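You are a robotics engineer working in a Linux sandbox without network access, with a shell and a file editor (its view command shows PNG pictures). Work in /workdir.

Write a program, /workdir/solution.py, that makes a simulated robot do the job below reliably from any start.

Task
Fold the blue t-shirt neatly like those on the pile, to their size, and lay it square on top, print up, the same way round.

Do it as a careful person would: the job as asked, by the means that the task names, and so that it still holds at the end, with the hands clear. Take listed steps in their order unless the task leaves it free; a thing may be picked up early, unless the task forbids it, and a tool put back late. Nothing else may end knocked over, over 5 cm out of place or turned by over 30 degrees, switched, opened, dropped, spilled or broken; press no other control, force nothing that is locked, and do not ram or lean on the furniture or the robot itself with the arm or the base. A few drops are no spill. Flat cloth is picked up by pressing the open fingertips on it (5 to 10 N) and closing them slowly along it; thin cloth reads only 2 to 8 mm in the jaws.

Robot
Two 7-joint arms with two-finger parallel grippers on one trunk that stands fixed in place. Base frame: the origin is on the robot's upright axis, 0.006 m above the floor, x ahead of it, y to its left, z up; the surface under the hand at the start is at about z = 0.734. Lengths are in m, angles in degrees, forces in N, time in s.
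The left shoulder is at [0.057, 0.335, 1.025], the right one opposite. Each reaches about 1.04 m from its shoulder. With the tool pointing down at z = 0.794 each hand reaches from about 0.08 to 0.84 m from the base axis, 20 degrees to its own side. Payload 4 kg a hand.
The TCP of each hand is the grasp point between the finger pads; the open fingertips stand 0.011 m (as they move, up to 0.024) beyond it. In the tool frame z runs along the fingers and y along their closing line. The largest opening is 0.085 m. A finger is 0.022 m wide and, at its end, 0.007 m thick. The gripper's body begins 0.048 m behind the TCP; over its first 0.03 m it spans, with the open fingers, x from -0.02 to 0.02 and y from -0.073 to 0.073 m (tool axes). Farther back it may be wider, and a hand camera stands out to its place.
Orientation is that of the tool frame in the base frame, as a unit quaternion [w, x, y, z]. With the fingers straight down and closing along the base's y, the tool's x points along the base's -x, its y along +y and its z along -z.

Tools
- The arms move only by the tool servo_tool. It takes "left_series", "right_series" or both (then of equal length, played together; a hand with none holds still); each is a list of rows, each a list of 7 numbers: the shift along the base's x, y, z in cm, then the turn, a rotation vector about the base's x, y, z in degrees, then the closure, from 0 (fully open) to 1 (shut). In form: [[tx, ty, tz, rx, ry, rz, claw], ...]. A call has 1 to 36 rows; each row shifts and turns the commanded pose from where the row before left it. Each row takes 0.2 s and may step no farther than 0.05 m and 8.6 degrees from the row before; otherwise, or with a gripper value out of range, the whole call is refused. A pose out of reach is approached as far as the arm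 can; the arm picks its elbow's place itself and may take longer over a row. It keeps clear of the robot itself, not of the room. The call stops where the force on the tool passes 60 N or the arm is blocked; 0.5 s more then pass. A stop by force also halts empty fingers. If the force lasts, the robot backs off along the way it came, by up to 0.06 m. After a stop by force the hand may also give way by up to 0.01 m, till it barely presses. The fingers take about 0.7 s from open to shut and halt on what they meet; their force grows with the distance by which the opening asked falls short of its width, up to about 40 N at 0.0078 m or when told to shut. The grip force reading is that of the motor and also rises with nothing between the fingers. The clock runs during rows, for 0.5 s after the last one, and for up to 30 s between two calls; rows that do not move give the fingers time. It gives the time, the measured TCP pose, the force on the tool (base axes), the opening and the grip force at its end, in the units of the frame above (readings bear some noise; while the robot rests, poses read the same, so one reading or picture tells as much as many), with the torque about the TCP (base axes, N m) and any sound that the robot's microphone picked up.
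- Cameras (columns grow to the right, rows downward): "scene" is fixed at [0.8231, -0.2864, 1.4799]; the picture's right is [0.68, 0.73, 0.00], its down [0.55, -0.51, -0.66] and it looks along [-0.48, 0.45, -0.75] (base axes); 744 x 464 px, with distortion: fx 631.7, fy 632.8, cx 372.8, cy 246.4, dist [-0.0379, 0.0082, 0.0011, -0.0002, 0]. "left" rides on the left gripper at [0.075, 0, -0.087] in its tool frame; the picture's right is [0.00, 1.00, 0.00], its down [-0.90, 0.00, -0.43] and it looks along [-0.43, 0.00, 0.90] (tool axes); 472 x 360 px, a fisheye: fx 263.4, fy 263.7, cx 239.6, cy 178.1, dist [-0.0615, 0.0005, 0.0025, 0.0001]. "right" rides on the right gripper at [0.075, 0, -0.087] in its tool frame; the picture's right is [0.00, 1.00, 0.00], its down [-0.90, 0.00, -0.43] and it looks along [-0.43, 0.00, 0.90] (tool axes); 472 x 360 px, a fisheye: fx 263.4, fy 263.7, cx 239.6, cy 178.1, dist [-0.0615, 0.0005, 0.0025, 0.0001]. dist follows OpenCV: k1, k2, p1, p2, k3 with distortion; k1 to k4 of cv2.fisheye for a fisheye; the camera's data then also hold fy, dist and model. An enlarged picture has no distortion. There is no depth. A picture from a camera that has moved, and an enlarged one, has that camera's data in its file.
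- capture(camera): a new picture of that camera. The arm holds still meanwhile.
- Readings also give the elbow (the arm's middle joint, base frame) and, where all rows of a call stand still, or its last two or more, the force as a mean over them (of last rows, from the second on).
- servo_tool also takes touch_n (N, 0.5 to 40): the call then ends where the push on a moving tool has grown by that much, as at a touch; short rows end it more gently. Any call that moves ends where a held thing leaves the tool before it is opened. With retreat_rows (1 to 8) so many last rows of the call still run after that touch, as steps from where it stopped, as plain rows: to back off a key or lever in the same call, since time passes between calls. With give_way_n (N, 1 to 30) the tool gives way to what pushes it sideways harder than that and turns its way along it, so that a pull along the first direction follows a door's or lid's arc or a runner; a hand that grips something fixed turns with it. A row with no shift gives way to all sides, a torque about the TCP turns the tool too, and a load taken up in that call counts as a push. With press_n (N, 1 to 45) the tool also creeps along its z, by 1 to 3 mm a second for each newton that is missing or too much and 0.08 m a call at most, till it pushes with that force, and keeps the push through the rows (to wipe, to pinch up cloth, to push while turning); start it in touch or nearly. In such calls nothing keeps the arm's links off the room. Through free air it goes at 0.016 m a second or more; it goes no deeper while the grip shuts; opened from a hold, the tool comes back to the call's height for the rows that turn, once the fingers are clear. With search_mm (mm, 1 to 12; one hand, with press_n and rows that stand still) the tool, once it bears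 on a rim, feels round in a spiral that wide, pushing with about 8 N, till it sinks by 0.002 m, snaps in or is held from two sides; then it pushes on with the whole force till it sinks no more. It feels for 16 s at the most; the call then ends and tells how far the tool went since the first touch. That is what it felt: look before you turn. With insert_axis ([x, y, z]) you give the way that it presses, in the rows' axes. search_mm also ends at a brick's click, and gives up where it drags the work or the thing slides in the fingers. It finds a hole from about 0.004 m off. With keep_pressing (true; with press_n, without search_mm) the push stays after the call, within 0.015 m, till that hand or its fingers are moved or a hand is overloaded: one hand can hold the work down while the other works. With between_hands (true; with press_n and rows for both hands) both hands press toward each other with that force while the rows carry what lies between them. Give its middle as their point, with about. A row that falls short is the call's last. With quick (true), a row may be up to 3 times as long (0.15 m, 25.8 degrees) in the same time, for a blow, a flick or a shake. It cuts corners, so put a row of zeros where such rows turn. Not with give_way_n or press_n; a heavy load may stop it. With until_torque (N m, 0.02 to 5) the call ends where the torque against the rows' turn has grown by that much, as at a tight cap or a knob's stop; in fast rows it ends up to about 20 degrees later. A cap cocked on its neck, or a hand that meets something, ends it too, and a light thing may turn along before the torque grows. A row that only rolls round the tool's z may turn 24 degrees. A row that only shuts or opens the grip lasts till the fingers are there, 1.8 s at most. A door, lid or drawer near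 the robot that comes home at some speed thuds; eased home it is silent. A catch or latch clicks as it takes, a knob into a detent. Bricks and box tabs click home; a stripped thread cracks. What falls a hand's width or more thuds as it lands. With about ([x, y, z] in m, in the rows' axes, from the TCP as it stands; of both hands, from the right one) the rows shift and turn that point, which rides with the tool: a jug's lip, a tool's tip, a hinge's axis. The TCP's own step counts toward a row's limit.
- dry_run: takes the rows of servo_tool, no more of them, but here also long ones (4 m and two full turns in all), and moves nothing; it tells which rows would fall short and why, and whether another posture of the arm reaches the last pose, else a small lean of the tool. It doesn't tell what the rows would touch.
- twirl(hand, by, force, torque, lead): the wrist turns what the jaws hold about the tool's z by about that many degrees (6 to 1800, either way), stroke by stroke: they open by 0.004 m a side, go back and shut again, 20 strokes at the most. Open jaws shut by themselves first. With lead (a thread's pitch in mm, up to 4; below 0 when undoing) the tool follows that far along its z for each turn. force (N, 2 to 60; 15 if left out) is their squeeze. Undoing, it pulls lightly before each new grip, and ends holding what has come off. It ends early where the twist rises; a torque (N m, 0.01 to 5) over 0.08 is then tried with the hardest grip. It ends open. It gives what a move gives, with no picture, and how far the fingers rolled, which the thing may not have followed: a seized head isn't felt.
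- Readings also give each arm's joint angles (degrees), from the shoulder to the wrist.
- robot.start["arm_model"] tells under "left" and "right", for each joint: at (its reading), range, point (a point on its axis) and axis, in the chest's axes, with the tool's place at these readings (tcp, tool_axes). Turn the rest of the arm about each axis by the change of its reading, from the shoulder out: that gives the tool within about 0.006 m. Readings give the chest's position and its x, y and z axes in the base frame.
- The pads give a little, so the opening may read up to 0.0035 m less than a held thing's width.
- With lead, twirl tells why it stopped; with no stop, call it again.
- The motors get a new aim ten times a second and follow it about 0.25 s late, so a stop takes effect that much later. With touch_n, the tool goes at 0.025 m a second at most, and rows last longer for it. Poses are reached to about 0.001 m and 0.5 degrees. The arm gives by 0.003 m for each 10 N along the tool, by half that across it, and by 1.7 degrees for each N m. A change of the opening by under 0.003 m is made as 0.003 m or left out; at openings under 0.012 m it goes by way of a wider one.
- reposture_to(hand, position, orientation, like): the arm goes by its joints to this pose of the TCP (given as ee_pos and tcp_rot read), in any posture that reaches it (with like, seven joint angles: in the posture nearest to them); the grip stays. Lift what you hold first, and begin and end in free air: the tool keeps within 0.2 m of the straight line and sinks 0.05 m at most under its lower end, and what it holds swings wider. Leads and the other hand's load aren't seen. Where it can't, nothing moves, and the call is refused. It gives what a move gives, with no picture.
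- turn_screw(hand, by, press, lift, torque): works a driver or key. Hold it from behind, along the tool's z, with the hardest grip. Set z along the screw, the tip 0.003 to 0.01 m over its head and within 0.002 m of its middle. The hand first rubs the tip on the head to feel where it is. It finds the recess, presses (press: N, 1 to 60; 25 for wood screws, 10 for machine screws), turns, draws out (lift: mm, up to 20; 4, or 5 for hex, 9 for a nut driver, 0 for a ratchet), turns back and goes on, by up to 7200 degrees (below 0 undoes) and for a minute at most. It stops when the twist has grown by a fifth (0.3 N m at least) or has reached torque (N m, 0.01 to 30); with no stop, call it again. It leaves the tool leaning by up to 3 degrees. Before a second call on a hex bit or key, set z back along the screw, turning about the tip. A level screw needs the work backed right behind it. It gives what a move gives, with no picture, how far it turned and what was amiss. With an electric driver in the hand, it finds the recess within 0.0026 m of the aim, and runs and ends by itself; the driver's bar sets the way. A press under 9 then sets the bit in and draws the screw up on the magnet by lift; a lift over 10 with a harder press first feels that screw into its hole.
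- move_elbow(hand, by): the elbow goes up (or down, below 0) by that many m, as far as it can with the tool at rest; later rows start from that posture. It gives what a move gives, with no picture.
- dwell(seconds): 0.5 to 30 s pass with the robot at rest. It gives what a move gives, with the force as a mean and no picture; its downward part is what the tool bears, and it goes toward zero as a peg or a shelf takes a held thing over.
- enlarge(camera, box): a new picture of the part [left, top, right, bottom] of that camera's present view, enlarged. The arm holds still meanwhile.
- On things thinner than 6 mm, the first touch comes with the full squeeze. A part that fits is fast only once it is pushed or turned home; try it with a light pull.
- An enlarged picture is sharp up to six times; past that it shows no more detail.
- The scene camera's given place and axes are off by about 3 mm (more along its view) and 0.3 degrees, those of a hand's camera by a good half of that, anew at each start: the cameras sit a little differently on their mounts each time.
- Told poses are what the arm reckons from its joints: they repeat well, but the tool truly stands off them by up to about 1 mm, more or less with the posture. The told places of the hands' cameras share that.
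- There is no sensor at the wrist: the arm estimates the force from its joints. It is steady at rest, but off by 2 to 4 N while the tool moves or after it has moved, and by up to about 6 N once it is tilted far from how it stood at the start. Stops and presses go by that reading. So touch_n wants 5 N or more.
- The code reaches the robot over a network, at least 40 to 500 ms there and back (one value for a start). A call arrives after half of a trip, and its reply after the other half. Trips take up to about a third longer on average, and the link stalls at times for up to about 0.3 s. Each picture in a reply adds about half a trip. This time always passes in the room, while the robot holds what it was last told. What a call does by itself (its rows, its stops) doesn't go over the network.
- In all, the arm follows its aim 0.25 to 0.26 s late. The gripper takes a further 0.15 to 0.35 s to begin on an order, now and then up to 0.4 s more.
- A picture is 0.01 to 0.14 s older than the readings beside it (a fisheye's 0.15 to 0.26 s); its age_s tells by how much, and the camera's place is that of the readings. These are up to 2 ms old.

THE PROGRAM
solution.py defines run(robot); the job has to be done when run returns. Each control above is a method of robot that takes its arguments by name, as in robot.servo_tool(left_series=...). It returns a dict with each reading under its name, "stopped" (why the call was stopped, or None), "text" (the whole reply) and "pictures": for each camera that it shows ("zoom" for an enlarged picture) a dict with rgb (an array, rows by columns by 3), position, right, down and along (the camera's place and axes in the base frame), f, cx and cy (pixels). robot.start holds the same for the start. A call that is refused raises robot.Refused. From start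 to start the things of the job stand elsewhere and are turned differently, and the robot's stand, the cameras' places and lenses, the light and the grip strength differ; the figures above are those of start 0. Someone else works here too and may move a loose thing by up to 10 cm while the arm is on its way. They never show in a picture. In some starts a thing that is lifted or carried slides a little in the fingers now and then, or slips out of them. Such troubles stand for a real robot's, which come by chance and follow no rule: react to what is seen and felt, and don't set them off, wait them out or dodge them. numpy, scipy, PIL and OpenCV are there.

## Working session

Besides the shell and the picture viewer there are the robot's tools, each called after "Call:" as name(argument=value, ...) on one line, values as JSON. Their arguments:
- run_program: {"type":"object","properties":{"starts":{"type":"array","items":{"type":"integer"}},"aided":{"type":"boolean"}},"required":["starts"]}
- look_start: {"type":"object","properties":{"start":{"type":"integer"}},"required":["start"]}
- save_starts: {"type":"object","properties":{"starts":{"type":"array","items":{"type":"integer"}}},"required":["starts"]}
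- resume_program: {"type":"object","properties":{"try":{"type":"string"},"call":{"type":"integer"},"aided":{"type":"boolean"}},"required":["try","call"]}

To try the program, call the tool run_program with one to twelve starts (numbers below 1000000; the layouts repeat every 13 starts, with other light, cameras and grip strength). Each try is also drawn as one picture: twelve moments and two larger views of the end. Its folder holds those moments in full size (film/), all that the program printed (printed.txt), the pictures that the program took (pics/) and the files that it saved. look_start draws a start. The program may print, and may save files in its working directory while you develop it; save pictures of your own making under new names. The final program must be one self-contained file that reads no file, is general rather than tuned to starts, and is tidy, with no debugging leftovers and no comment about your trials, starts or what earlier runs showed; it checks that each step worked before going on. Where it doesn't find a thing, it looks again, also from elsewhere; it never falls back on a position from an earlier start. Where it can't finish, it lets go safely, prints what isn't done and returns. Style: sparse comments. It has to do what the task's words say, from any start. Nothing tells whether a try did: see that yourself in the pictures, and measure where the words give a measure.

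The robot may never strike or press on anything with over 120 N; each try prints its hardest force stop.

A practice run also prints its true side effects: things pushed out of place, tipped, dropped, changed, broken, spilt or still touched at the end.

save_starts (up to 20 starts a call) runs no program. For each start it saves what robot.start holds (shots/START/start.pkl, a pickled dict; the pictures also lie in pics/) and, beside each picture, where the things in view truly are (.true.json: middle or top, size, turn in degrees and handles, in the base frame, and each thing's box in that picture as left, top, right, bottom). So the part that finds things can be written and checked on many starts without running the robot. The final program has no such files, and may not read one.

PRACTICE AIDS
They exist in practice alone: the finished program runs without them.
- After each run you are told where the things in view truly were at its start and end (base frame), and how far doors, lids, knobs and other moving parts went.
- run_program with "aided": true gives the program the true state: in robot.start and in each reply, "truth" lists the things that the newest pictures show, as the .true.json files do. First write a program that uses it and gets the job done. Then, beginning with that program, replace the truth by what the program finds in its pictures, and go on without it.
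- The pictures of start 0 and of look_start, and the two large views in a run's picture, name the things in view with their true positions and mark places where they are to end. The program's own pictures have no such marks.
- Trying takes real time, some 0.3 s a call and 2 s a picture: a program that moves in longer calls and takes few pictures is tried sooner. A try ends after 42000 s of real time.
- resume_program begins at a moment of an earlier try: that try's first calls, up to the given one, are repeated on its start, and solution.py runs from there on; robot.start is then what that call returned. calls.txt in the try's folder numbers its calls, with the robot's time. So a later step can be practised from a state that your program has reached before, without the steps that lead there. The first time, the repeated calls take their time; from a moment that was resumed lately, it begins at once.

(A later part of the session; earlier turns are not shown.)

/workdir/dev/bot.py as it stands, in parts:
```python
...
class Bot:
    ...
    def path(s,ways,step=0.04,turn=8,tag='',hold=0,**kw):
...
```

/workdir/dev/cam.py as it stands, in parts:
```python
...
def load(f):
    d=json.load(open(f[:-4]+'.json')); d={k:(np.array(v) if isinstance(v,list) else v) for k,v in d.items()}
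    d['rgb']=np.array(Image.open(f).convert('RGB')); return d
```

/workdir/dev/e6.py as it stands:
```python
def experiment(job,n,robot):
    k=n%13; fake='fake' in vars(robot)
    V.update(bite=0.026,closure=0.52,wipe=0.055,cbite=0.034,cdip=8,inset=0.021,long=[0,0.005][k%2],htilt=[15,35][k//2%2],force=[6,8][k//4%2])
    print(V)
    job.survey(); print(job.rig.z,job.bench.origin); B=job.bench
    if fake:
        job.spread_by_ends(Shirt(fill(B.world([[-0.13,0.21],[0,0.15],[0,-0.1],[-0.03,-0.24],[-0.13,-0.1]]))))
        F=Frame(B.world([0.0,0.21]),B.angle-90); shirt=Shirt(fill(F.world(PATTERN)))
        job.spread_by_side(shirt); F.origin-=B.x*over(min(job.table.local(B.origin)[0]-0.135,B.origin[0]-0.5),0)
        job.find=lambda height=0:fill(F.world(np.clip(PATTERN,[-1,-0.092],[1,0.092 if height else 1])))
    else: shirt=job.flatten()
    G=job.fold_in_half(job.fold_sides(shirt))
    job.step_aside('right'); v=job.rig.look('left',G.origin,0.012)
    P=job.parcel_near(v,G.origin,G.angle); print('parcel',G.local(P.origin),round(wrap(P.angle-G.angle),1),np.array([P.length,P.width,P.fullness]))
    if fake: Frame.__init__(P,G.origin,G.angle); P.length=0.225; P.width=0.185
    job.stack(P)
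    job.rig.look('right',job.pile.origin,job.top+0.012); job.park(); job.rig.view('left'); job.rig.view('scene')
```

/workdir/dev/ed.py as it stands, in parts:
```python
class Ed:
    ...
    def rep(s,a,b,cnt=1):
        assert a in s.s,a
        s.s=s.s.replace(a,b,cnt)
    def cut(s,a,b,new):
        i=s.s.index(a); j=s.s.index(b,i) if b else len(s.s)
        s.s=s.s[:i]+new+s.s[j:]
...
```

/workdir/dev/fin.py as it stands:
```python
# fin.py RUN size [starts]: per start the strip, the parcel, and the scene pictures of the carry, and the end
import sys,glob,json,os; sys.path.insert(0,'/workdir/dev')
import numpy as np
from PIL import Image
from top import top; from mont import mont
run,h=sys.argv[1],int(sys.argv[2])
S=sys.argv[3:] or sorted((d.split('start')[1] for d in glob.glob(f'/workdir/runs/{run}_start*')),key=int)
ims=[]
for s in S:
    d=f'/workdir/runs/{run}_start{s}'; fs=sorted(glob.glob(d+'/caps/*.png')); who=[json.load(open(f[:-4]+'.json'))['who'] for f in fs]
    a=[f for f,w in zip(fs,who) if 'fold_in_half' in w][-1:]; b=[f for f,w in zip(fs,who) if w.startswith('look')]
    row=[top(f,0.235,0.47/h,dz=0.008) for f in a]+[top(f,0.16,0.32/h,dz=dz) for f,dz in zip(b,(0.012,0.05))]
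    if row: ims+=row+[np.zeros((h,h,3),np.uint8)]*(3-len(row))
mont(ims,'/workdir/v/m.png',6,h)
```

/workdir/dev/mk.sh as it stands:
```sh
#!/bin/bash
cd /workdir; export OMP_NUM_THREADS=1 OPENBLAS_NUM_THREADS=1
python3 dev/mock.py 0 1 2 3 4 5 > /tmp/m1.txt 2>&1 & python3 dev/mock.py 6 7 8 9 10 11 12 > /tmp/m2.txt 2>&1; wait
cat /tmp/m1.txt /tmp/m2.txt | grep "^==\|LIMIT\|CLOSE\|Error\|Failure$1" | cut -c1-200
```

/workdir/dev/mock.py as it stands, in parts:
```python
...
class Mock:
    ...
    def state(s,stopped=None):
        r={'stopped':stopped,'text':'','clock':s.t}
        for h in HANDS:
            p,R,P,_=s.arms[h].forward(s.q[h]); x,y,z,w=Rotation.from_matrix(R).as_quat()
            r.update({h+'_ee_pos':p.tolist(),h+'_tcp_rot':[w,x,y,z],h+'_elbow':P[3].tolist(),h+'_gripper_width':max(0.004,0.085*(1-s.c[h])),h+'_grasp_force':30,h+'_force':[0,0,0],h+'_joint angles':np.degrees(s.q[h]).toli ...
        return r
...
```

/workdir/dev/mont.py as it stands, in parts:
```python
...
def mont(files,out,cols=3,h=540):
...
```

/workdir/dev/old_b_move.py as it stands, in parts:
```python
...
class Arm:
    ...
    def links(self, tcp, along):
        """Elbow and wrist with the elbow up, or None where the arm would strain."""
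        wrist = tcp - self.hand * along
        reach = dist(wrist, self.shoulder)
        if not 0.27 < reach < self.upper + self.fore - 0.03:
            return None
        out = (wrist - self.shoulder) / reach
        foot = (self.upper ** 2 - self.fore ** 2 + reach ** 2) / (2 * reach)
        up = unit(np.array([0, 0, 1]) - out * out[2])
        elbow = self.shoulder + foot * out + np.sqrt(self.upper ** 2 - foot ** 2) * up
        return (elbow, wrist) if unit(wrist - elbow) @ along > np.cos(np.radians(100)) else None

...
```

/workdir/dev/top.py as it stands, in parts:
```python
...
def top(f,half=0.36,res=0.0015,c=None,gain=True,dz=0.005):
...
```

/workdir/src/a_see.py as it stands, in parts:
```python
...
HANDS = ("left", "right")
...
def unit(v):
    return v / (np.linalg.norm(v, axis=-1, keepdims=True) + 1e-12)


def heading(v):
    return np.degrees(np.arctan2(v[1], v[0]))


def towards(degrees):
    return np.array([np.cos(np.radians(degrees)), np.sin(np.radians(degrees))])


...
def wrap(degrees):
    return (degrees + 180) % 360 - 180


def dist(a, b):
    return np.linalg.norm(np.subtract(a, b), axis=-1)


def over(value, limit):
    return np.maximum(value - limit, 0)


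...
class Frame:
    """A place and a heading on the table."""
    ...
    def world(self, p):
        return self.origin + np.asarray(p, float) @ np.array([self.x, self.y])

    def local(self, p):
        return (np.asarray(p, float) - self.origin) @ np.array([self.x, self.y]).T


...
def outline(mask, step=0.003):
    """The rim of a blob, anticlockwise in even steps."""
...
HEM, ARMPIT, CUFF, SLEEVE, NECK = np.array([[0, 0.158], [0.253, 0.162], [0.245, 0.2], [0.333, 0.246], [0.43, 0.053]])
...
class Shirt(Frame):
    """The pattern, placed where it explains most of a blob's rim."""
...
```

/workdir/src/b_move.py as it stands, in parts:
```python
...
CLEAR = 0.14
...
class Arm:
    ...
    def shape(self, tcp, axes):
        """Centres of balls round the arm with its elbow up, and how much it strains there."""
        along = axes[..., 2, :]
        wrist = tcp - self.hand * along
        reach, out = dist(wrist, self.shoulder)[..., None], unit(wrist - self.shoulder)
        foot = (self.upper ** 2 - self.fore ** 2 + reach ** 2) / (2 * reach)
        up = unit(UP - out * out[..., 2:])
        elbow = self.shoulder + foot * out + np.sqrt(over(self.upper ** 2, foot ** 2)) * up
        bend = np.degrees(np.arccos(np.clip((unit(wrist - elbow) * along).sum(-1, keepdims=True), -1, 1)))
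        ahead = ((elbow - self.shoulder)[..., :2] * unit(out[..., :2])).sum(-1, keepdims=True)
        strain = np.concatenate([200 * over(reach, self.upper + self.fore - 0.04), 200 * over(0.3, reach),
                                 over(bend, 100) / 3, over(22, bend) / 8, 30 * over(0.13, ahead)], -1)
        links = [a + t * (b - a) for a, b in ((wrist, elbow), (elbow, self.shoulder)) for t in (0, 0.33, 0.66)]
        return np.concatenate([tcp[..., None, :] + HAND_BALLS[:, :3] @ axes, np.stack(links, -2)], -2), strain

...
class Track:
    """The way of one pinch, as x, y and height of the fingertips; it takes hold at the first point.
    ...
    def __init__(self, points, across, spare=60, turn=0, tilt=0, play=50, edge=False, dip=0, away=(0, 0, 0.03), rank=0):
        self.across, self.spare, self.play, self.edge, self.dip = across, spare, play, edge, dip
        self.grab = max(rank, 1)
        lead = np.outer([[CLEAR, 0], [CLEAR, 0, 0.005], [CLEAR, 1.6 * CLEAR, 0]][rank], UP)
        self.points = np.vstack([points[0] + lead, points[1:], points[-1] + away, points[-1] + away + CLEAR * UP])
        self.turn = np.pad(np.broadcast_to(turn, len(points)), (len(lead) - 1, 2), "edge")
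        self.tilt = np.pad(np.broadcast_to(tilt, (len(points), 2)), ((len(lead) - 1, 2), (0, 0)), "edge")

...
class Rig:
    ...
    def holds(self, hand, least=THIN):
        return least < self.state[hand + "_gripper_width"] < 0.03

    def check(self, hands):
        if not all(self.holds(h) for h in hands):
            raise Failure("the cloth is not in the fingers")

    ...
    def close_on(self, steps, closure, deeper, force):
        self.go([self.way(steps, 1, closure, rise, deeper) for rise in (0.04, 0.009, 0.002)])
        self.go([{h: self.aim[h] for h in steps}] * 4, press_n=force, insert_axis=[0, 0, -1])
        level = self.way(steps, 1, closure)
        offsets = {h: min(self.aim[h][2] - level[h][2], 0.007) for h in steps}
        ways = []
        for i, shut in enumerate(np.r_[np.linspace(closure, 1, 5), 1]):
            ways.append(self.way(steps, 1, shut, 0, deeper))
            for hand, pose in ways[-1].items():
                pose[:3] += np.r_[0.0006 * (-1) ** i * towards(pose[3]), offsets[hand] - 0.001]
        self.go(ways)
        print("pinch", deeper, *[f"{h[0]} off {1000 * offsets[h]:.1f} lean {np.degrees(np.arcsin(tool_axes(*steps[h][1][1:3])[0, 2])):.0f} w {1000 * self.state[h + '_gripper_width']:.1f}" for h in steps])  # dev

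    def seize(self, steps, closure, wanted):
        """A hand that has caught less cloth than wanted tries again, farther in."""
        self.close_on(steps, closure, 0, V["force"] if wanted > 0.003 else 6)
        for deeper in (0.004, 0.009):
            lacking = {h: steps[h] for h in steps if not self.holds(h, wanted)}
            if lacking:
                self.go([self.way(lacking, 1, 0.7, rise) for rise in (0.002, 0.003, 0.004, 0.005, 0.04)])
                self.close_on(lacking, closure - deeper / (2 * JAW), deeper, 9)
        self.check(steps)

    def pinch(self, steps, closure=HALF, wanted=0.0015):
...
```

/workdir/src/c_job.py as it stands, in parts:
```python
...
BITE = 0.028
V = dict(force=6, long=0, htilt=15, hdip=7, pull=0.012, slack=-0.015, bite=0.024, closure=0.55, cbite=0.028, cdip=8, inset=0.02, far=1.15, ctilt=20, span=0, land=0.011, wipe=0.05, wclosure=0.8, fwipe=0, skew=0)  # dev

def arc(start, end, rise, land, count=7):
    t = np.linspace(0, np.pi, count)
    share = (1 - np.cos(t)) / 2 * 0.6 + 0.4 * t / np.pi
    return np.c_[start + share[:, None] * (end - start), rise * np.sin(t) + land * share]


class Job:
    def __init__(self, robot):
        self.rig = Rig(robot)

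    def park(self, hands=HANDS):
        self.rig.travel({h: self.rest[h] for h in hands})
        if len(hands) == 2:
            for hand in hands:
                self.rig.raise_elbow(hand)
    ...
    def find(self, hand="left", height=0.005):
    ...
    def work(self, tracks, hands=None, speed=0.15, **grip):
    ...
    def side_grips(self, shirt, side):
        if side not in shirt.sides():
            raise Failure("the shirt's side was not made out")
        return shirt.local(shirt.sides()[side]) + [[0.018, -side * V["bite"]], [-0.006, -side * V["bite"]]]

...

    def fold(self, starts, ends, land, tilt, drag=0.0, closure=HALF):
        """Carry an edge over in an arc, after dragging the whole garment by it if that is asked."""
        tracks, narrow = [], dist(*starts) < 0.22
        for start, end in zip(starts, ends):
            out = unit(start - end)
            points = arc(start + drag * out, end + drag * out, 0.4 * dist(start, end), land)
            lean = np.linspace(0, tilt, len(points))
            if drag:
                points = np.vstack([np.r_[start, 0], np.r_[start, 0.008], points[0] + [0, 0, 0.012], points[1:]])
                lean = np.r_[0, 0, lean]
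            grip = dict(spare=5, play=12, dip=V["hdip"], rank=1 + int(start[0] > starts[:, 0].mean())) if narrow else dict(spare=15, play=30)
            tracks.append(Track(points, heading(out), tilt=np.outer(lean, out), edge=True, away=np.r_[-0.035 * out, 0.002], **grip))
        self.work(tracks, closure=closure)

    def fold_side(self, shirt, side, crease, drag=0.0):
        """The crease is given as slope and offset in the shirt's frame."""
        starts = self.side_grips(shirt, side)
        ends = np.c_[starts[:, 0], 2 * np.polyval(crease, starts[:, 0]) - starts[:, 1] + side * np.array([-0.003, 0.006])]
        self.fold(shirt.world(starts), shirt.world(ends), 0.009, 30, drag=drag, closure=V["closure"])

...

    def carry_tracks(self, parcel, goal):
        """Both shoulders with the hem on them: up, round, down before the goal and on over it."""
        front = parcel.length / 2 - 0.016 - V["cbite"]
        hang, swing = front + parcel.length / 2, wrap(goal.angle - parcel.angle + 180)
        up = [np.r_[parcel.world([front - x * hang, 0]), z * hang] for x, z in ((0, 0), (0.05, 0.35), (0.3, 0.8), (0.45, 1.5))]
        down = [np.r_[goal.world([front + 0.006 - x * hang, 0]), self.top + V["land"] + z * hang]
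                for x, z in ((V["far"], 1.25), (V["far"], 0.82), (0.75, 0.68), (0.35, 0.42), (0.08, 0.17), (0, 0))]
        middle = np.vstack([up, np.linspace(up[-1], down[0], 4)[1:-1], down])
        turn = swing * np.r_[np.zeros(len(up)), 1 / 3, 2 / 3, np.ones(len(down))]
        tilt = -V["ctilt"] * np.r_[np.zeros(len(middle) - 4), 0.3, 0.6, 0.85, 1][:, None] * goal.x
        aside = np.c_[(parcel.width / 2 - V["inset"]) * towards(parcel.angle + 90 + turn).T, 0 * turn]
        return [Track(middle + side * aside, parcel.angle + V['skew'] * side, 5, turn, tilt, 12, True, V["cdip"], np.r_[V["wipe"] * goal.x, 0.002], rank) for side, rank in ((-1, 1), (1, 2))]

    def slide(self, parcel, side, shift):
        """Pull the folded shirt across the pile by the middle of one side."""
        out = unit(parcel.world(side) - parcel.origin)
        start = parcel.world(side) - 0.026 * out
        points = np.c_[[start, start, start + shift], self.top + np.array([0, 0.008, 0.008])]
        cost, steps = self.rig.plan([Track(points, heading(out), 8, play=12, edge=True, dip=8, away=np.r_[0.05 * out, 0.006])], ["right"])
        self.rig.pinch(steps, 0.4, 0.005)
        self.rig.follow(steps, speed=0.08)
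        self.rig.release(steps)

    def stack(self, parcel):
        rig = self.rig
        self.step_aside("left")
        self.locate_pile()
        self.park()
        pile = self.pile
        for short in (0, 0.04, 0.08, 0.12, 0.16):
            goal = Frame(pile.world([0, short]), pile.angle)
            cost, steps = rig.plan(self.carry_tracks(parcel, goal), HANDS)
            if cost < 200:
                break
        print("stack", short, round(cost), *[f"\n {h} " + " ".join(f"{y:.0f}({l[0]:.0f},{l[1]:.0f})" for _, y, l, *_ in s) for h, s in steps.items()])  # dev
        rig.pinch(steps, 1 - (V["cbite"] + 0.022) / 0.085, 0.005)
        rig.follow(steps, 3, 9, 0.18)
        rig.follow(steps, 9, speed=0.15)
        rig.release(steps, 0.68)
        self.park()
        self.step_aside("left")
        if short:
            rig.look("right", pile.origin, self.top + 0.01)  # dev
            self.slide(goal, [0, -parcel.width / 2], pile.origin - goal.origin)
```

```bash
cd /workdir && PYTHONPATH=dev python3 - <<'EOF'
from ed import Ed
with Ed('b_move.py') as e:
    e.rep("[[CLEAR, 0], [CLEAR, 0, 0.005], [CLEAR, 1.6 * CLEAR, 0]]","[[CLEAR, 0], [0.1, 0, 0.005], [0.24, 0.24, 0]]")
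    e.rep("self.upper + self.fore - 0.04","self.upper + self.fore - 0.03")
    e.rep('''        return least < self.state[hand + "_gripper_width"] < 0.03
''','''        return least < self.state[hand + "_gripper_width"] < 0.03

    def grips(self, hand, least):
        return self.holds(hand, least) and self.state[hand + "_grasp_force"] > 9
''')
    e.rep("if not self.holds(h, wanted)}","if not self.grips(h, wanted)}")
    e.rep("""_gripper_width']:.1f}" for h""","""_gripper_width']:.1f} g {self.state[h + '_grasp_force']:.0f}" for h""")
with Ed('c_job.py') as e:
    e.cut("    def fold(self, starts","    def carry_tracks(",'''    def fold_side(self, shirt, side, crease, berth=None):
        """The crease is given as slope and offset; with a berth, the shirt is first dragged there by its edge."""
        starts = self.side_grips(shirt, side)
        ends = np.c_[starts[:, 0], 2 * np.polyval(crease, starts[:, 0]) - starts[:, 1] + side * np.array([-0.003, 0.006])]
        self.work([fold_track(*(berth or shirt).world([start, end]), 0.009, 30, berth and shirt.world(start), spare=15, play=30)
                   for start, end in zip(starts, ends)], closure=V["closure"])

    def berth(self, shirt):
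        """Where both hands reach both ends of the shirt: along the table's edge, close to the pile."""
        middle = shirt.world([0.215, 0])
        drag = min(self.table.local(middle)[0] - 0.135, middle[0] - 0.5)
        if drag < 0.03:
            return None
        berth = Frame(middle - drag * self.table.x + 0.215 * self.table.y, self.table.angle - 90)
        room = berth.local(self.pile.rim)[:, 0].min() - NECK[0] - 0.05
        return Frame(berth.world([np.clip(min(room, berth.origin[1] - 0.22), 0, 0.45 * drag), 0]), berth.angle)

    def fold_sides(self, shirt):
        near, width = -int(np.sign(shirt.y[0])), self.pile.width
        before = self.berth(shirt) or shirt  # dev
        print("berth", np.r_[shirt.local(before.origin), before.angle - shirt.angle])  # dev
        self.fold_side(shirt, near, [0, near * width / 2], self.berth(shirt))
        shirt = Shirt(self.find())
        p = shirt.local(shirt.rim)
        crease = np.polyfit(*p[(abs(p[:, 0] - 0.2) < 0.16) & (near * p[:, 1] > 0)].T, 1)
        print("crease", np.r_[before.local(shirt.origin), wrap(shirt.angle - before.angle), np.polyval(crease, [0, 0.4])])  # dev
        self.fold_side(shirt, -near, crease - [0, near * width])
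        return shirt

    def fold_in_half(self, shirt):
        p = shirt.local(outline(self.find(height=0.008)))
        hem, neck = np.median(p[(abs(p[:, 1]) < 0.06) & (p[:, 0] < 0.1), 0]), p[:, 0].max()
        edges = lambda a, b: np.array([np.median(p[(p[:, 0] > a) & (p[:, 0] < b) & (s * p[:, 1] > 0), 1]) for s in (1, -1)])
        low, high = edges(0.015, 0.05), edges(0.33, 0.38)
        print("strip", round(hem, 3), round(neck, 3), low, edges(0.18, 0.24), high)  # dev
        crease = neck - self.pile.length - V["long"]
        tracks = []
        for rank, side, edge in zip((2, 1), (1, -1), low):
            # Far from its shoulder the right hand must lean, and so takes its corner on the slant.
            far = np.interp(dist(shirt.world([hem, edge]), self.rig.arms["right"].shoulder[:2]), [0.68, 0.76], [0, 1]) * (rank == 1)
            start = np.array([hem + BITE - 0.004 * far, edge - side * (0.016 + 0.008 * far)])
            end = start * [-1, 1] + [2 * crease - V["pull"], high.mean() - low.mean()]
            tracks.append(fold_track(*shirt.world([start, end]), 0.014, V["htilt"], skew=V["hskew"] * far, spare=5, play=20, dip=7 - 4 * far, rank=rank))
        self.work(tracks, HANDS)
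        return Frame(shirt.world([(neck + crease) / 2, high.mean()]), shirt.angle)

''')
    e.cut("def arc(","class Job",'''def fold_track(start, end, land, tilt, fetched=None, skew=0, **grip):
    """An edge carried over in an arc, after being dragged to its start if it is fetched from elsewhere."""
    out, t = unit(start - end), np.linspace(0, np.pi, 7)
    share = (1 - np.cos(t)) / 2 * 0.6 + 0.4 * t / np.pi
    points = np.c_[start + share[:, None] * (end - start), 0.4 * dist(start, end) * np.sin(t) + land * share]
    if fetched is not None:
        points = np.vstack([np.r_[fetched, 0], np.r_[fetched, 0.008], np.r_[start, 0.012], points[1:]])
        share = np.r_[0, 0, share]
    return Track(points, heading(out) + skew, turn=-2 * skew * share, tilt=np.outer(tilt * share, out), edge=True,
                 away=np.r_[-0.035 * towards(heading(out) - skew), 0.002], **grip)


''')
EOF
python3 - <<'EOF'
s=open('/workdir/dev/e6.py').read()
s=s.replace("long=[0,0.005][k%2],htilt=[15,35][k//2%2],force=[6,8][k//4%2])","long=[0.002,0.007][k%2],htilt=15,hskew=[30,40][k//2%2],force=[6,8][k//4%2])")
s=s.replace("F.origin-=B.x*over(min(job.table.local(B.origin)[0]-0.135,B.origin[0]-0.5),0)","F=job.berth(shirt) or F")
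open('/workdir/dev/e6.py','w').write(s)
EOF
sed -i 's/| cut -c1-200/| cut -c1-200 | awk '"'"'\/^==\/{n=0;print;next} n++<5'"'"'/' dev/mk.sh; ./build.sh dev/e6.py && dev/mk.sh '\|^stack'; cat /tmp/m1.txt /tmp/m2.txt | grep -A3 "^strip" | grep "^work\|^ right" | cut -c1-170 | paste - -
```

```text
stack 0 16 
== 0 [0.63 0.23] 238 wall -0.37 survey/step_aside/travel0 -0.53 0.018 6
stack 0 26 
== 1 [0.52 0.  ] 238 wall -0.41 fold_in_half/work/release0 -0.59 0.019 6
stack 0 25 
== 2 [0.59 0.01] 241 wall -0.37 survey/step_aside/travel0 -0.54 0.018 7
stack 0 19 
== 3 [0.62 0.11] 236 wall -0.37 survey/step_aside/travel0 -0.59 0.019 5
stack 0 23 
== 4 [0.58 0.13] 237 wall -0.37 survey/step_aside/travel0 -0.54 0.016 5
stack 0 29 
== 5 [0.58 0.  ] 240 wall -0.39 survey/locate_pile/look/travel5 -0.62 0.019 6
stack 0 28 
== 6 [0.61 0.01] 239 wall -0.39 fold_in_half/work/release1 -0.67 0.019 6
stack 0 26 
== 7 [0.72 0.13] 239 wall -0.37 survey/step_aside/travel0 -0.59 0.017 6
stack 0 43 
== 8 [0.66 0.05] 241 wall -0.37 survey/step_aside/travel0 -0.64 0.019 6
stack 0 23 
== 9 [0.6  0.17] 237 wall -0.37 survey/step_aside/travel0 -0.5 0.018 6
stack 0.16 143 
== 10 [0.63 0.  ] 274 wall -0.53 stack/slide/release5 -0.89 0.02 7
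stack 0 64 
== 11 [ 0.61 -0.  ] 239 wall -0.38 stack/follow2 -0.68 0.019 6
stack 0 37 
== 12 [0.62 0.08] 240 wall -0.38 fold_in_half/work/release2 -0.63 0.018 7
work 70 	 right 226(14,15) 227(14,11) 227(13,14) 220(12,10) 209(13,10) 196(12,10) 183(11,9) 173(11,9) 167(11,7) 167(11,5) 166(13,7)
work 6 	 right 178(-0,-6) 178(-0,-7) 177(8,3) 177(5,6) 177(4,9) 176(4,12) 176(4,15) 176(3,18) 176(3,19) 176(2,19) 176(2,19)
work 7 	 right 352(-1,-5) 352(-1,-7) 351(8,4) 351(6,8) 351(4,11) 351(4,13) 351(3,15) 348(2,16) 344(1,17) 340(1,16) 340(-2,16)
work 24 	 right 217(10,7) 218(9,3) 218(13,3) 210(17,1) 194(15,6) 177(12,7) 159(11,7) 146(11,6) 137(11,3) 137(9,2) 137(10,4)
work 39 	 right 212(12,8) 212(11,4) 212(14,5) 206(16,4) 194(16,8) 181(13,8) 167(12,7) 158(11,6) 152(10,3) 152(8,2) 152(10,4)
work 6 	 right 352(-1,-5) 352(-1,-7) 352(8,4) 352(6,8) 352(4,10) 352(3,12) 352(3,14) 350(2,16) 347(1,16) 343(1,16) 343(-0,15)
work 6 	 right 176(-0,-6) 176(-0,-7) 174(8,2) 176(6,6) 176(5,9) 175(4,11) 175(4,14) 175(3,16) 175(2,17) 176(1,16) 176(-0,16)
work 61 	 right 224(13,14) 224(13,9) 224(11,13) 215(11,11) 201(11,9) 183(12,8) 166(13,8) 152(14,7) 144(14,5) 144(13,4) 144(14,4)
work 10 	 right 370(4,-1) 370(3,-5) 370(8,5) 368(6,8) 364(4,10) 360(4,12) 354(3,13) 348(3,15) 345(4,15) 341(4,15) 341(4,15)
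work 21 	 right 220(9,7) 221(8,3) 221(7,6) 214(7,7) 204(7,9) 190(7,10) 177(7,11) 168(7,11) 161(7,10) 162(6,8) 161(7,9)
work 9 	 right 183(0,-6) 183(1,-7) 182(9,-2) 183(6,2) 183(5,6) 182(4,7) 182(5,6) 182(6,4) 182(7,-3) 182(8,-5) 181(11,-6)
work 8 	 right 174(-0,-6) 174(-1,-7) 173(8,4) 174(5,7) 174(4,9) 173(4,9) 173(5,9) 173(5,7) 172(5,2) 172(7,-3) 170(8,-5)
work 4 	 right 188(2,-4) 187(1,-7) 186(9,-1) 187(6,4) 185(4,7) 183(3,10) 182(3,14) 181(2,16) 180(2,17) 181(1,17) 181(1,17)
```

```bash
cd /workdir && cat > dev/end.py <<'EOF'
# end.py RUN size [starts]: top view of the end state with the pile's outline
import sys,glob,json,re,os; sys.path.insert(0,'/workdir/dev')
import numpy as np, cv2
from top import top; from mont import mont
from sol import Frame
run,h=sys.argv[1],int(sys.argv[2]); ims=[]; half=0.15
for s in sys.argv[3:] or sorted((d.split('start')[1] for d in glob.glob(f'/workdir/runs/{run}_start*')),key=int):
    d=f'/workdir/runs/{run}_start{s}'; f=sorted(glob.glob(d+'/caps/*right.png'))[int(os.environ.get('I',-1))]
    P=np.array(re.findall(r'^pile \[(.*)\]',open(d+'/log.txt').read(),re.M)[-1].split(),float)
    im=top(f,half,2*half/h,dz=0.045,c=P[1:3])
    for q in Frame(P[1:3],P[3]).world(np.array([[1,1],[-1,1],[-1,-1],[1,-1]])*P[4:6]/2):
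        cv2.drawMarker(im,tuple(((P[1:3]+half-q)[::-1]/(2*half/h)).astype(int).tolist()),(255,0,0),0,10)
    ims.append(im)
mont(ims,'/workdir/v/m.png',int(os.environ.get('C',4)),h)
EOF
C=3 python3 dev/end.py 016 420 287 291 292 295 296 298; sed -i 's/            if cost < 200:/            print("try", short, round(cost))  # dev\n            if cost < 200:/' src/c_job.py; ./build.sh dev/e6.py; python3 dev/mock.py 10 | grep -A2 "^try\|^stack" | cut -c1-250
```

```text
try 0 2381
try 0.04 964
try 0.08 390
try 0.12 213
try 0.16 143
stack 0.16 143 
 left 174(3,6) 174(3,8) 173(13,0) 175(10,-6) 175(9,-12) 175(7,-17) 154(4,-18) 134(4,-29) 115(13,-49) 112(16,-45) 110(18,-42) 107(22,-39) 105(25,-37) 104(28,-35) 101(33,-34) 99(36,-35) 
 right 183(-0,4) 183(-1,5) 183(-1,8) 184(-4,5) 183(-4,1) 183(-6,-3) 162(-5,-3) 140(-3,-2) 118(-1,-1) 118(-0,-0) 118(-5,-2) 118(-9,-4) 118(-11,-6) 118(-11,-6) 118(-5,-6) 118(1,-5)
```

View /workdir/v/m.png

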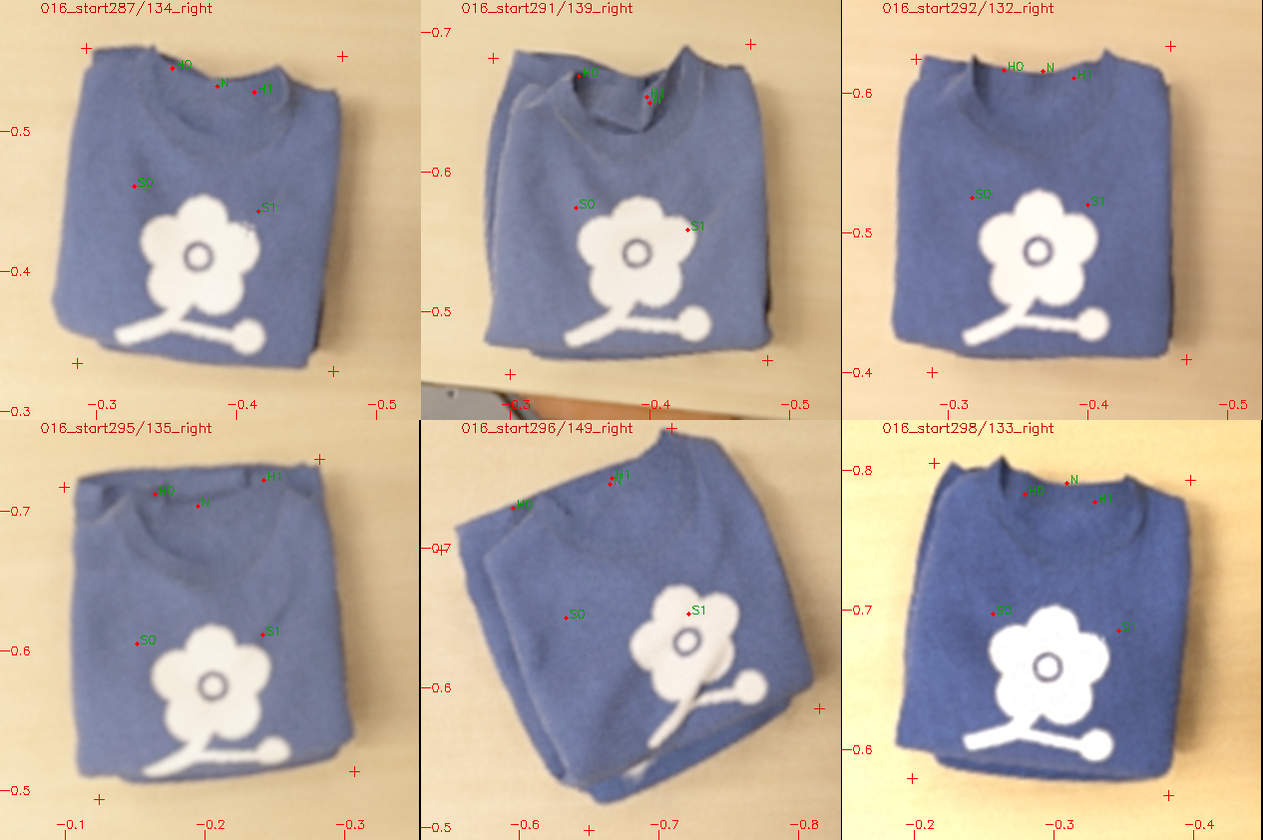

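```bash
cd /workdir && python3 - <<'EOF'
import glob,json
for s in (292,296):
    f=sorted(glob.glob(f'runs/016_start{s}/caps/*right.json'))
    for g in (f[-2],f[-1]): print(json.load(open(g))['truth'])
EOF
```

```text
[{"name": "blue t-shirt", "centre": [0.489, -0.052, 0.745], "corners": [[0.383, -0.137, 0.738], [0.564, -0.172, 0.741], [0.597, 0.027, 0.75], [0.415, 0.057, 0.758]], "top_z": 0.77, "own_corners": [[0.439, -0.146, 0.74], [0.501, -0.153, 0.742], [0.432, -0.076, 0.743], [0.518, -0.084, 0.747]], "lies_open": 0.28, "neck": [0.477, -0.165, 0.735]}, {"name": "folded blue t-shirt", "centre": [0.52, -0.376, 0.764], "size": [0.189, 0.229, 0.021], "yaw": -87.0, "tilt": 0, "foot_top_z": [0.754, 0.775]}, {"name": "folded blue t-shirt", "centre": [0.532, -0.367, 0.743], "size": [0.189, 0.229, 0.021], "yaw": -90.0, "tilt": 0, "foot_top_z": [0.731, 0.756]}]
[{"name": "blue t-shirt", "centre": [0.512, -0.363, 0.787], "corners": [[0.429, -0.269, 0.793], [0.421, -0.456, 0.791], [0.608, -0.459, 0.784], [0.629, -0.285, 0.783]], "top_z": 0.809, "own_corners": [[0.617, -0.34, 0.786], [0.611, -0.39, 0.784], [0.525, -0.317, 0.785], [0.52, -0.4, 0.787]], "lies_open": 0.27, "neck": [0.616, -0.368, 0.786]}, {"name": "folded blue t-shirt", "centre": [0.52, -0.376, 0.764], "size": [0.189, 0.229, 0.021], "yaw": -87.0, "tilt": 0, "foot_top_z": [0.754, 0.775]}, {"name": "folded blue t-shirt", "centre": [0.532, -0.367, 0.743], "size": [0.189, 0.229, 0.021], "yaw": -90.0, "tilt": 0, "foot_top_z": [0.731, 0.756]}]
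[{"name": "blue t-shirt", "centre": [0.588, -0.578, 0.774], "corners": [[0.487, -0.528, 0.758], [0.541, -0.69, 0.804], [0.713, -0.614, 0.793], [0.673, -0.463, 0.743]], "top_z": 0.819, "own_corners": [[0.68, -0.506, 0.753], [0.682, -0.544, 0.788], [0.588, -0.53, 0.75], [0.585, -0.6, 0.789]], "lies_open": 0.25, "neck": [0.677, -0.54, 0.782]}, {"name": "folded blue t-shirt", "centre": [0.642, -0.68, 0.772], "size": [0.189, 0.229, 0.021], "yaw": -62.0, "tilt": 0, "foot_top_z": [0.762, 0.783]}, {"name": "folded blue t-shirt", "centre": [0.648, -0.674, 0.751], "size": [0.189, 0.229, 0.021], "yaw": -65.0, "tilt": 0, "foot_top_z": [0.739, 0.763]}]
[{"name": "blue t-shirt", "centre": [0.648, -0.69, 0.793], "corners": [[0.535, -0.635, 0.795], [0.601, -0.805, 0.799], [0.777, -0.743, 0.782], [0.714, -0.554, 0.785]], "top_z": 0.827, "own_corners": [[0.729, -0.596, 0.795], [0.75, -0.667, 0.793], [0.65, -0.634, 0.789], [0.653, -0.722, 0.794]], "lies_open": 0.29, "neck": [0.746, -0.665, 0.794]}, {"name": "folded blue t-shirt", "centre": [0.641, -0.678, 0.772], "size": [0.189, 0.229, 0.021], "yaw": -62.0, "tilt": 0, "foot_top_z": [0.762, 0.783]}, {"name": "folded blue t-shirt", "centre": [0.647, -0.672, 0.751], "size": [0.189, 0.229, 0.021], "yaw": -65.0, "tilt": 0, "foot_top_z": [0.739, 0.763]}]
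```

```bash
cd /workdir && PYTHONPATH=dev python3 - <<'EOF'
from ed import Ed
with Ed('c_job.py') as e:
    e.rep("goal.world([front + 0.006 - x * hang, 0])","goal.world([(1 - x) * hang - self.pile.length / 2 - 0.018, 0])")
    e.rep('            print("try", short, round(cost))  # dev\n            if cost < 200:','            if cost < 280:')
    e.rep("edge=True, dip=8, away=np.r_[0.05 * out, 0.006])","edge=True, dip=V['sdip'], away=np.r_[0.05 * out, 0.008])")
    e.rep("self.rig.pinch(steps, 0.4, 0.005)","self.rig.pinch(steps, 0.35, 0.006)")
    e.rep("parcel.world(side) - 0.026 * out","parcel.world(side) - 0.03 * out")
EOF
python3 - <<'EOF'
s=open('/workdir/dev/e6.py').read()
a=s.index("    V.update("); b=s.index("    print(V)")
s=s[:a]+"    j=n%2; V.update(bite=0.026,closure=0.52,wipe=[0.057,0.068][j],cbite=[0.036,0.046][j],long=[0.004,0.010][j],cdip=[8,7][j],inset=0.021,htilt=15,hskew=30,force=[6,8][n//2%2],sdip=[12,16,20][n//13%3])\n"+s[b:]
open('/workdir/dev/e6.py','w').write(s)
EOF
./build.sh dev/e6.py && dev/mk.sh | grep -v "^==" ; python3 -c "
for n in [299,302,303,306,307,308,309,310,311,322,335,312]: print(n,n%13,n%2,n//2%2,n//13%3)"
```

```text
299 0 1 1 2
302 3 0 1 2
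303 4 1 1 2
306 7 0 1 2
307 8 1 1 2
308 9 0 0 2
309 10 1 0 2
310 11 0 1 2
311 12 1 1 2
322 10 0 1 0
335 10 1 1 1
312 0 0 0 0
```

Call:
run_program(starts=[299,302,303,306,307,308,309,310,311,322,335,317], aided=true)

```text
start 299: the program ran to its end; ended at 395 s after 171 calls; force stops 0; side effects: none; picture: runs/017_start299/film.png
truly, at the start (base frame, m): blue t-shirt middle [0.675, 0.111, 0.773], its own corners (two of the hem, then the upper outer ends) [[0.691, 0.1, 0.749], [0.672, 0.164, 0.749], [0.66, 0.205, 0.753], [0.721, 0.024, 0.748]], the middle of its top edge [0.703, 0.223, 0.749], 24% lying open; folded blue t-shirt middle [0.559, -0.164, 0.779], turned -96.0 degrees; folded blue t-shirt middle [0.569, -0.165, 0.758], turned -99.0 degrees
truly, at the end (base frame, m): blue t-shirt middle [0.499, -0.112, 0.791], its own corners (two of the hem, then the upper outer ends) [[0.461, 0.059, 0.754], [0.437, 0.022, 0.749], [0.506, -0.227, 0.79], [0.55, -0.189, 0.802]], the middle of its top edge [0.644, -0.165, 0.791], 33% lying open

start 302: the program ran to its end; ended at 447 s after 194 calls; force stops 0; side effects: none; picture: runs/017_start302/film.png
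truly, at the start (base frame, m): blue t-shirt middle [0.636, 0.013, 0.76], its own corners (two of the hem, then the upper outer ends) [[0.654, 0.005, 0.735], [0.624, 0.065, 0.735], [0.604, 0.102, 0.739], [0.697, -0.065, 0.735]], the middle of its top edge [0.644, 0.128, 0.736], 24% lying open; folded blue t-shirt middle [0.563, -0.295, 0.765], turned -69.0 degrees; folded blue t-shirt middle [0.57, -0.291, 0.744], turned -71.0 degrees
truly, at the end (base frame, m): blue t-shirt middle [0.529, -0.296, 0.788], its own corners (two of the hem, then the upper outer ends) [[0.608, -0.248, 0.787], [0.639, -0.297, 0.786], [0.523, -0.241, 0.785], [0.558, -0.321, 0.787]], the middle of its top edge [0.629, -0.275, 0.788], 27% lying open

start 303: the program ran to its end; ended at 426 s after 178 calls; force stops 0; side effects: none; picture: runs/017_start303/film.png
truly, at the start (base frame, m): blue t-shirt middle [0.605, 0.076, 0.762], its own corners (two of the hem, then the upper outer ends) [[0.622, 0.07, 0.737], [0.587, 0.126, 0.738], [0.565, 0.162, 0.742], [0.672, 0.004, 0.737]], the middle of its top edge [0.602, 0.191, 0.738], 24% lying open; folded blue t-shirt middle [0.579, -0.268, 0.767], turned -117.0 degrees; folded blue t-shirt middle [0.588, -0.265, 0.746], turned -119.0 degrees
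truly, at the end (base frame, m): blue t-shirt middle [0.561, -0.236, 0.789], its own corners (two of the hem, then the upper outer ends) [[0.665, -0.268, 0.788], [0.625, -0.301, 0.786], [0.602, -0.205, 0.786], [0.552, -0.271, 0.801]], the middle of its top edge [0.647, -0.304, 0.786], 26% lying open

start 306: the program ran to its end; ended at 376 s after 168 calls; force stops 0; side effects: none; picture: runs/017_start306/film.png
truly, at the start (base frame, m): blue t-shirt middle [0.629, 0.029, 0.771], its own corners (two of the hem, then the upper outer ends) [[0.642, 0.015, 0.746], [0.638, 0.082, 0.746], [0.634, 0.124, 0.75], [0.656, -0.066, 0.746]], the middle of its top edge [0.68, 0.132, 0.747], 24% lying open; folded blue t-shirt middle [0.611, -0.261, 0.776], turned -114.0 degrees; folded blue t-shirt middle [0.621, -0.258, 0.755], turned -117.0 degrees
truly, at the end (base frame, m): blue t-shirt middle [0.595, -0.234, 0.803], its own corners (two of the hem, then the upper outer ends) [[0.709, -0.27, 0.798], [0.591, -0.286, 0.794], [0.637, -0.207, 0.804], [0.577, -0.285, 0.806]], the middle of its top edge [0.694, -0.282, 0.796], 25% lying open

start 307: the program ran to its end; ended at 159 s after 58 calls; force stops 0; side effects: shop shirt is still touched; picture: runs/017_start307/film.png
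truly, at the start (base frame, m): blue t-shirt middle [0.522, 0.113, 0.771], its own corners (two of the hem, then the upper outer ends) [[0.538, 0.102, 0.747], [0.516, 0.166, 0.747], [0.502, 0.205, 0.751], [0.572, 0.027, 0.746]], the middle of its top edge [0.545, 0.225, 0.747], 24% lying open; folded blue t-shirt middle [0.516, -0.233, 0.777], turned -80.0 degrees; folded blue t-shirt middle [0.526, -0.221, 0.756], turned -82.0 degrees
truly, at the end (base frame, m): blue t-shirt middle [0.191, 0.152, 1.064], its own corners (two of the hem, then the upper outer ends) [[0.182, 0.33, 0.893], [0.185, 0.372, 1.189], [0.202, 0.065, 1.26], [0.215, 0.119, 0.829]], the middle of its top edge [0.195, 0.008, 1.027], 12% lying open
Failure('right hand out of reach, approached as far as the arm can')

start 308: the program ran to its end; ended at 469 s after 179 calls; force stops 0; side effects: none; picture: runs/017_start308/film.png
truly, at the start (base frame, m): blue t-shirt middle [0.622, 0.173, 0.769], its own corners (two of the hem, then the upper outer ends) [[0.641, 0.175, 0.744], [0.583, 0.21, 0.745], [0.547, 0.231, 0.749], [0.715, 0.14, 0.744]], the middle of its top edge [0.567, 0.273, 0.745], 24% lying open; folded blue t-shirt middle [0.616, -0.202, 0.774], turned -84.0 degrees; folded blue t-shirt middle [0.625, -0.198, 0.753], turned -86.0 degrees
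truly, at the end (base frame, m): blue t-shirt middle [0.571, -0.197, 0.794], its own corners (two of the hem, then the upper outer ends) [[0.662, -0.157, 0.794], [0.685, -0.23, 0.802], [0.567, -0.141, 0.795], [0.581, -0.241, 0.798]], the middle of its top edge [0.669, -0.195, 0.795], 27% lying open

start 309: the program ran to its end; ended at 383 s after 161 calls; force stops 0; side effects: none; picture: runs/017_start309/film.png
truly, at the start (base frame, m): blue t-shirt middle [0.626, -0.236, 0.764], its own corners (two of the hem, then the upper outer ends) [[0.644, -0.235, 0.74], [0.59, -0.197, 0.74], [0.555, -0.173, 0.744], [0.716, -0.276, 0.74]], the middle of its top edge [0.578, -0.132, 0.74], 24% lying open; folded blue t-shirt middle [0.642, -0.68, 0.77], turned -62.0 degrees
truly, at the end (base frame, m): blue t-shirt middle [0.572, -0.577, 0.771], its own corners (two of the hem, then the upper outer ends) [[0.65, -0.527, 0.753], [0.641, -0.564, 0.764], [0.589, -0.529, 0.756], [0.605, -0.597, 0.791]], the middle of its top edge [0.674, -0.539, 0.757], 24% lying open; folded blue t-shirt middle [0.647, -0.682, 0.77], turned -70.0 degrees; folded blue t-shirt middle [0.649, -0.674, 0.749], turned -65.0 degrees
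Failure('right hand out of reach, approached as far as the arm can')

start 310: the program ran to its end; ended at 432 s after 189 calls; force stops 0; side effects: none; picture: runs/017_start310/film.png
truly, at the start (base frame, m): blue t-shirt middle [0.622, -0.132, 0.756], its own corners (two of the hem, then the upper outer ends) [[0.639, -0.139, 0.732], [0.605, -0.081, 0.732], [0.583, -0.045, 0.736], [0.688, -0.205, 0.732]], the middle of its top edge [0.621, -0.017, 0.732], 24% lying open; folded blue t-shirt middle [0.56, -0.452, 0.762], turned -71.0 degrees; folded blue t-shirt middle [0.568, -0.447, 0.741], turned -73.0 degrees
truly, at the end (base frame, m): blue t-shirt middle [0.524, -0.456, 0.787], its own corners (two of the hem, then the upper outer ends) [[0.614, -0.396, 0.777], [0.634, -0.485, 0.776], [0.526, -0.409, 0.79], [0.551, -0.496, 0.783]], the middle of its top edge [0.622, -0.422, 0.777], 26% lying open

start 311: the program ran to its end; ended at 455 s after 192 calls; force stops 0; side effects: none; picture: runs/017_start311/film.png
truly, at the start (base frame, m): blue t-shirt middle [0.623, -0.055, 0.763], its own corners (two of the hem, then the upper outer ends) [[0.64, -0.062, 0.738], [0.609, -0.003, 0.739], [0.589, 0.034, 0.743], [0.686, -0.131, 0.738]], the middle of its top edge [0.628, 0.06, 0.739], 24% lying open; folded blue t-shirt middle [0.688, -0.302, 0.768], turned -94.0 degrees; folded blue t-shirt middle [0.698, -0.304, 0.747], turned -97.0 degrees
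truly, at the end (base frame, m): blue t-shirt middle [0.675, -0.289, 0.791], its own corners (two of the hem, then the upper outer ends) [[0.776, -0.3, 0.798], [0.738, -0.319, 0.794], [0.704, -0.249, 0.789], [0.684, -0.33, 0.794]], the middle of its top edge [0.775, -0.309, 0.8], 27% lying open

start 322: the program ran to its end; ended at 255 s after 108 calls; force stops 0; side effects: none; picture: runs/017_start322/film.png
truly, at the start (base frame, m): blue t-shirt middle [0.626, -0.236, 0.76], its own corners (two of the hem, then the upper outer ends) [[0.644, -0.235, 0.736], [0.59, -0.197, 0.736], [0.555, -0.173, 0.74], [0.716, -0.276, 0.736]], the middle of its top edge [0.578, -0.132, 0.736], 24% lying open; folded blue t-shirt middle [0.642, -0.68, 0.766], turned -62.0 degrees; folded blue t-shirt middle [0.648, -0.674, 0.745], turned -65.0 degrees
truly, at the end (base frame, m): blue t-shirt middle [0.539, 0.0, 0.74], its own corners (two of the hem, then the upper outer ends) [[0.457, 0.218, 0.752], [0.64, 0.234, 0.743], [0.744, -0.089, 0.755], [0.548, -0.109, 0.75]], the middle of its top edge [0.529, -0.198, 0.736], 77% lying open
Failure("the shirt's side was not made out")

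start 335: the program ran to its end; ended at 403 s after 178 calls; force stops 0; side effects: shirt pile was pushed out of place; shirt pile is still touched; picture: runs/017_start335/film.png
truly, at the start (base frame, m): blue t-shirt middle [0.626, -0.236, 0.759], its own corners (two of the hem, then the upper outer ends) [[0.644, -0.235, 0.735], [0.59, -0.197, 0.735], [0.555, -0.173, 0.739], [0.716, -0.276, 0.735]], the middle of its top edge [0.578, -0.132, 0.735], 24% lying open; folded blue t-shirt middle [0.642, -0.68, 0.765], turned -62.0 degrees; folded blue t-shirt middle [0.648, -0.674, 0.744], turned -65.0 degrees
truly, at the end (base frame, m): blue t-shirt middle [0.512, -0.47, 0.757], its own corners (two of the hem, then the upper outer ends) [[0.61, -0.425, 0.746], [0.584, -0.47, 0.773], [0.524, -0.419, 0.754], [0.538, -0.49, 0.763]], the middle of its top edge [0.594, -0.433, 0.752], 21% lying open; folded blue t-shirt middle [0.601, -0.581, 0.762], turned -67.0 degrees; folded blue t-shirt middle [0.601, -0.575, 0.744], turned -61.0 degrees
Failure('the cloth is not in the fingers')

start 317: the program ran to its end; ended at 446 s after 168 calls; force stops 0; side effects: none; picture: runs/017_start317/film.png
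truly, at the start (base frame, m): blue t-shirt middle [0.525, 0.005, 0.77], its own corners (two of the hem, then the upper outer ends) [[0.542, -0.004, 0.746], [0.516, 0.058, 0.746], [0.5, 0.097, 0.75], [0.581, -0.077, 0.746]], the middle of its top edge [0.541, 0.119, 0.746], 24% lying open; folded blue t-shirt middle [0.418, -0.421, 0.776], turned -87.0 degrees; folded blue t-shirt middle [0.431, -0.411, 0.755], turned -90.0 degrees
truly, at the end (base frame, m): blue t-shirt middle [0.389, -0.412, 0.796], its own corners (two of the hem, then the upper outer ends) [[0.477, -0.373, 0.797], [0.48, -0.44, 0.792], [0.413, -0.362, 0.802], [0.415, -0.458, 0.801]], the middle of its top edge [0.501, -0.415, 0.788], 26% lying open
```

```bash
cd /workdir && cp -r src dev/src_017 && python3 dev/fin.py 017 260 299 302 303 306 308 310 311 317 309 335; for d in runs/017_*; do echo == $d; grep -h "^berth\|^parcel\|^stack" $d/log.txt | cut -c1-100 | tr '\n' ' '; echo; awk '/^strip/{p=1} p' $d/log.txt | grep "^pinch" | sed 's/pinch //; s/off //; s/lean/L/' | tr '\n' ';'; echo; done
```

```text
== runs/017_start299
berth [ 0.032 -0.144  2.887] parcel [0.    0.001] -2.8 [0.242 0.179 0.91 ] stack 0 20  
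0 r 0.7 L 18 w 4.0 g 9;0 l -0.6 L -0 w 4.0 g 28;0 l -0.9 L 1 w 4.8 g 28;0.004 l -4.3 L 1 w 6.4 g 9;0.009 l -3.4 L 1 w 4.4 g 28;0 r -0.2 L -1 w 4.0 g 28;0.004 r -1.3 L -1 w 3.6 g 28;0.009 r -1.6 L -1 w 3.6 g 28;
== runs/017_start302
berth [ 0.064 -0.173  8.648] parcel [0.001 0.002] -2.8 [0.229 0.19  0.905] stack 0 16  
0 r 0.9 L 10 w 4.9 g 8;0.004 r 0.1 L 10 w 4.3 g 27;0 l -0.3 L -0 w 4.0 g 26;0 l -0.6 L 1 w 3.6 g 27;0.004 l -1.3 L 1 w 5.2 g 26;0 r -0.1 L -0 w 7.2 g 17;
== runs/017_start303
berth [ 0.031 -0.107  2.424] parcel [0.01  0.001] -6.8 [0.234 0.18  0.894] stack 0 24  
0 r 0.6 L 13 w 4.4 g 16;0 l -0.4 L 0 w 3.3 g 32;0 l -0.3 L 0 w 7.3 g 24;0 r -0.1 L -1 w 7.3 g 29;
== runs/017_start306
berth [ 0.044 -0.154  4.877] parcel [-0.001 -0.   ] -4.3 [0.229 0.196 0.89 ] stack 0 20  
0 r 1.0 L 18 w 3.6 g 33;0 l -0.1 L 0 w 1.7 g 32;0 l 0.1 L 0 w 4.3 g 16;0.004 l -0.1 L 0 w 6.9 g 21;0 r -0.7 L -0 w 4.3 g 16;0.004 r -0.7 L -0 w 3.6 g 32;0.009 r -1.5 L -0 w 3.6 g 33;
== runs/017_start307


== runs/017_start308
berth [ 0.025 -0.117  2.738] parcel [0.001 0.   ] -0.4 [0.227 0.189 0.918] stack 0 16  
0 r 0.1 L 10 w 4.0 g 27;0 l -0.5 L -0 w 3.6 g 9;0.004 l -0.7 L -0 w 4.3 g 16;0 l -0.4 L 0 w 5.6 g 18;0 r -0.6 L -0 w 6.5 g 27;
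== runs/017_start309
berth [ 0.019 -0.159  5.024] parcel [-0.     0.002] -2.9 [0.239 0.187 0.914] stack 0.12 205  
0 r -1.5 L 0 w 4.0 g 32;0 l -0.5 L -0 w 3.2 g 32;0 l -0.6 L 3 w 6.5 g 16;0 r -1.1 L -0 w 7.3 g 15;
== runs/017_start310
berth [ 0.031 -0.131  4.932] parcel [ 0.002 -0.001] 0.9 [0.229 0.191 0.903] stack 0 64  
0 r -0.6 L -0 w 4.1 g 8;0.004 r -0.2 L -0 w 4.4 g 36;0 l 0.1 L -0 w 4.1 g 11;0 l 0.1 L 1 w 3.3 g 34;0.004 l -0.8 L 1 w 3.7 g 36;0.009 l -1.2 L 1 w 3.0 g 36;0 r -0.1 L -0 w 6.3 g 26;
== runs/017_start311
berth [ 0.048 -0.152  6.386] parcel [-0.004  0.006] -6.7 [0.231 0.19  0.899] stack 0 34  
0 r -0.3 L -1 w 4.4 g 21;0 l -0.9 L -0 w 4.4 g 7;0.004 l -0.9 L -0 w 4.0 g 23;0 l -1.3 L 1 w 9.2 g 19;0 r -0.4 L -0 w 7.2 g 20;
== runs/017_start317
berth [ 0.039 -0.098  8.39 ] parcel [0.    0.002] -2.3 [0.236 0.187 0.916] stack 0 28  
0 r -0.3 L 0 w 4.0 g 11;0 l -0.3 L -0 w 4.0 g 38;0 l 0.4 L 1 w 5.0 g 31;0.004 l -1.0 L 1 w 4.0 g 39;0.009 l -1.3 L 1 w 6.3 g 28;0 r 0.0 L -0 w 6.3 g 25;
== runs/017_start322
berth [ 0.015 -0.158  3.938] 

== runs/017_start335
berth [ 0.009 -0.16   2.933] parcel [-0.006 -0.001] -5.4 [0.239 0.185 0.898] stack 0.12 200  
0 r -1.1 L 0 w 4.0 g 34;0 l -0.6 L -0 w 0.8 g 34;0.004 l -0.5 L -0 w 1.6 g 34;0 l -0.7 L 3 w 7.2 g 23;0 r -1.2 L -0 w 6.8 g 15;0 r -0.1 L 0 w 0.0 g 26;0.004 r -1.0 L 0 w 0.0 g 28;0.009 r -1.7 L 0 w 0.0 g 27;
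```

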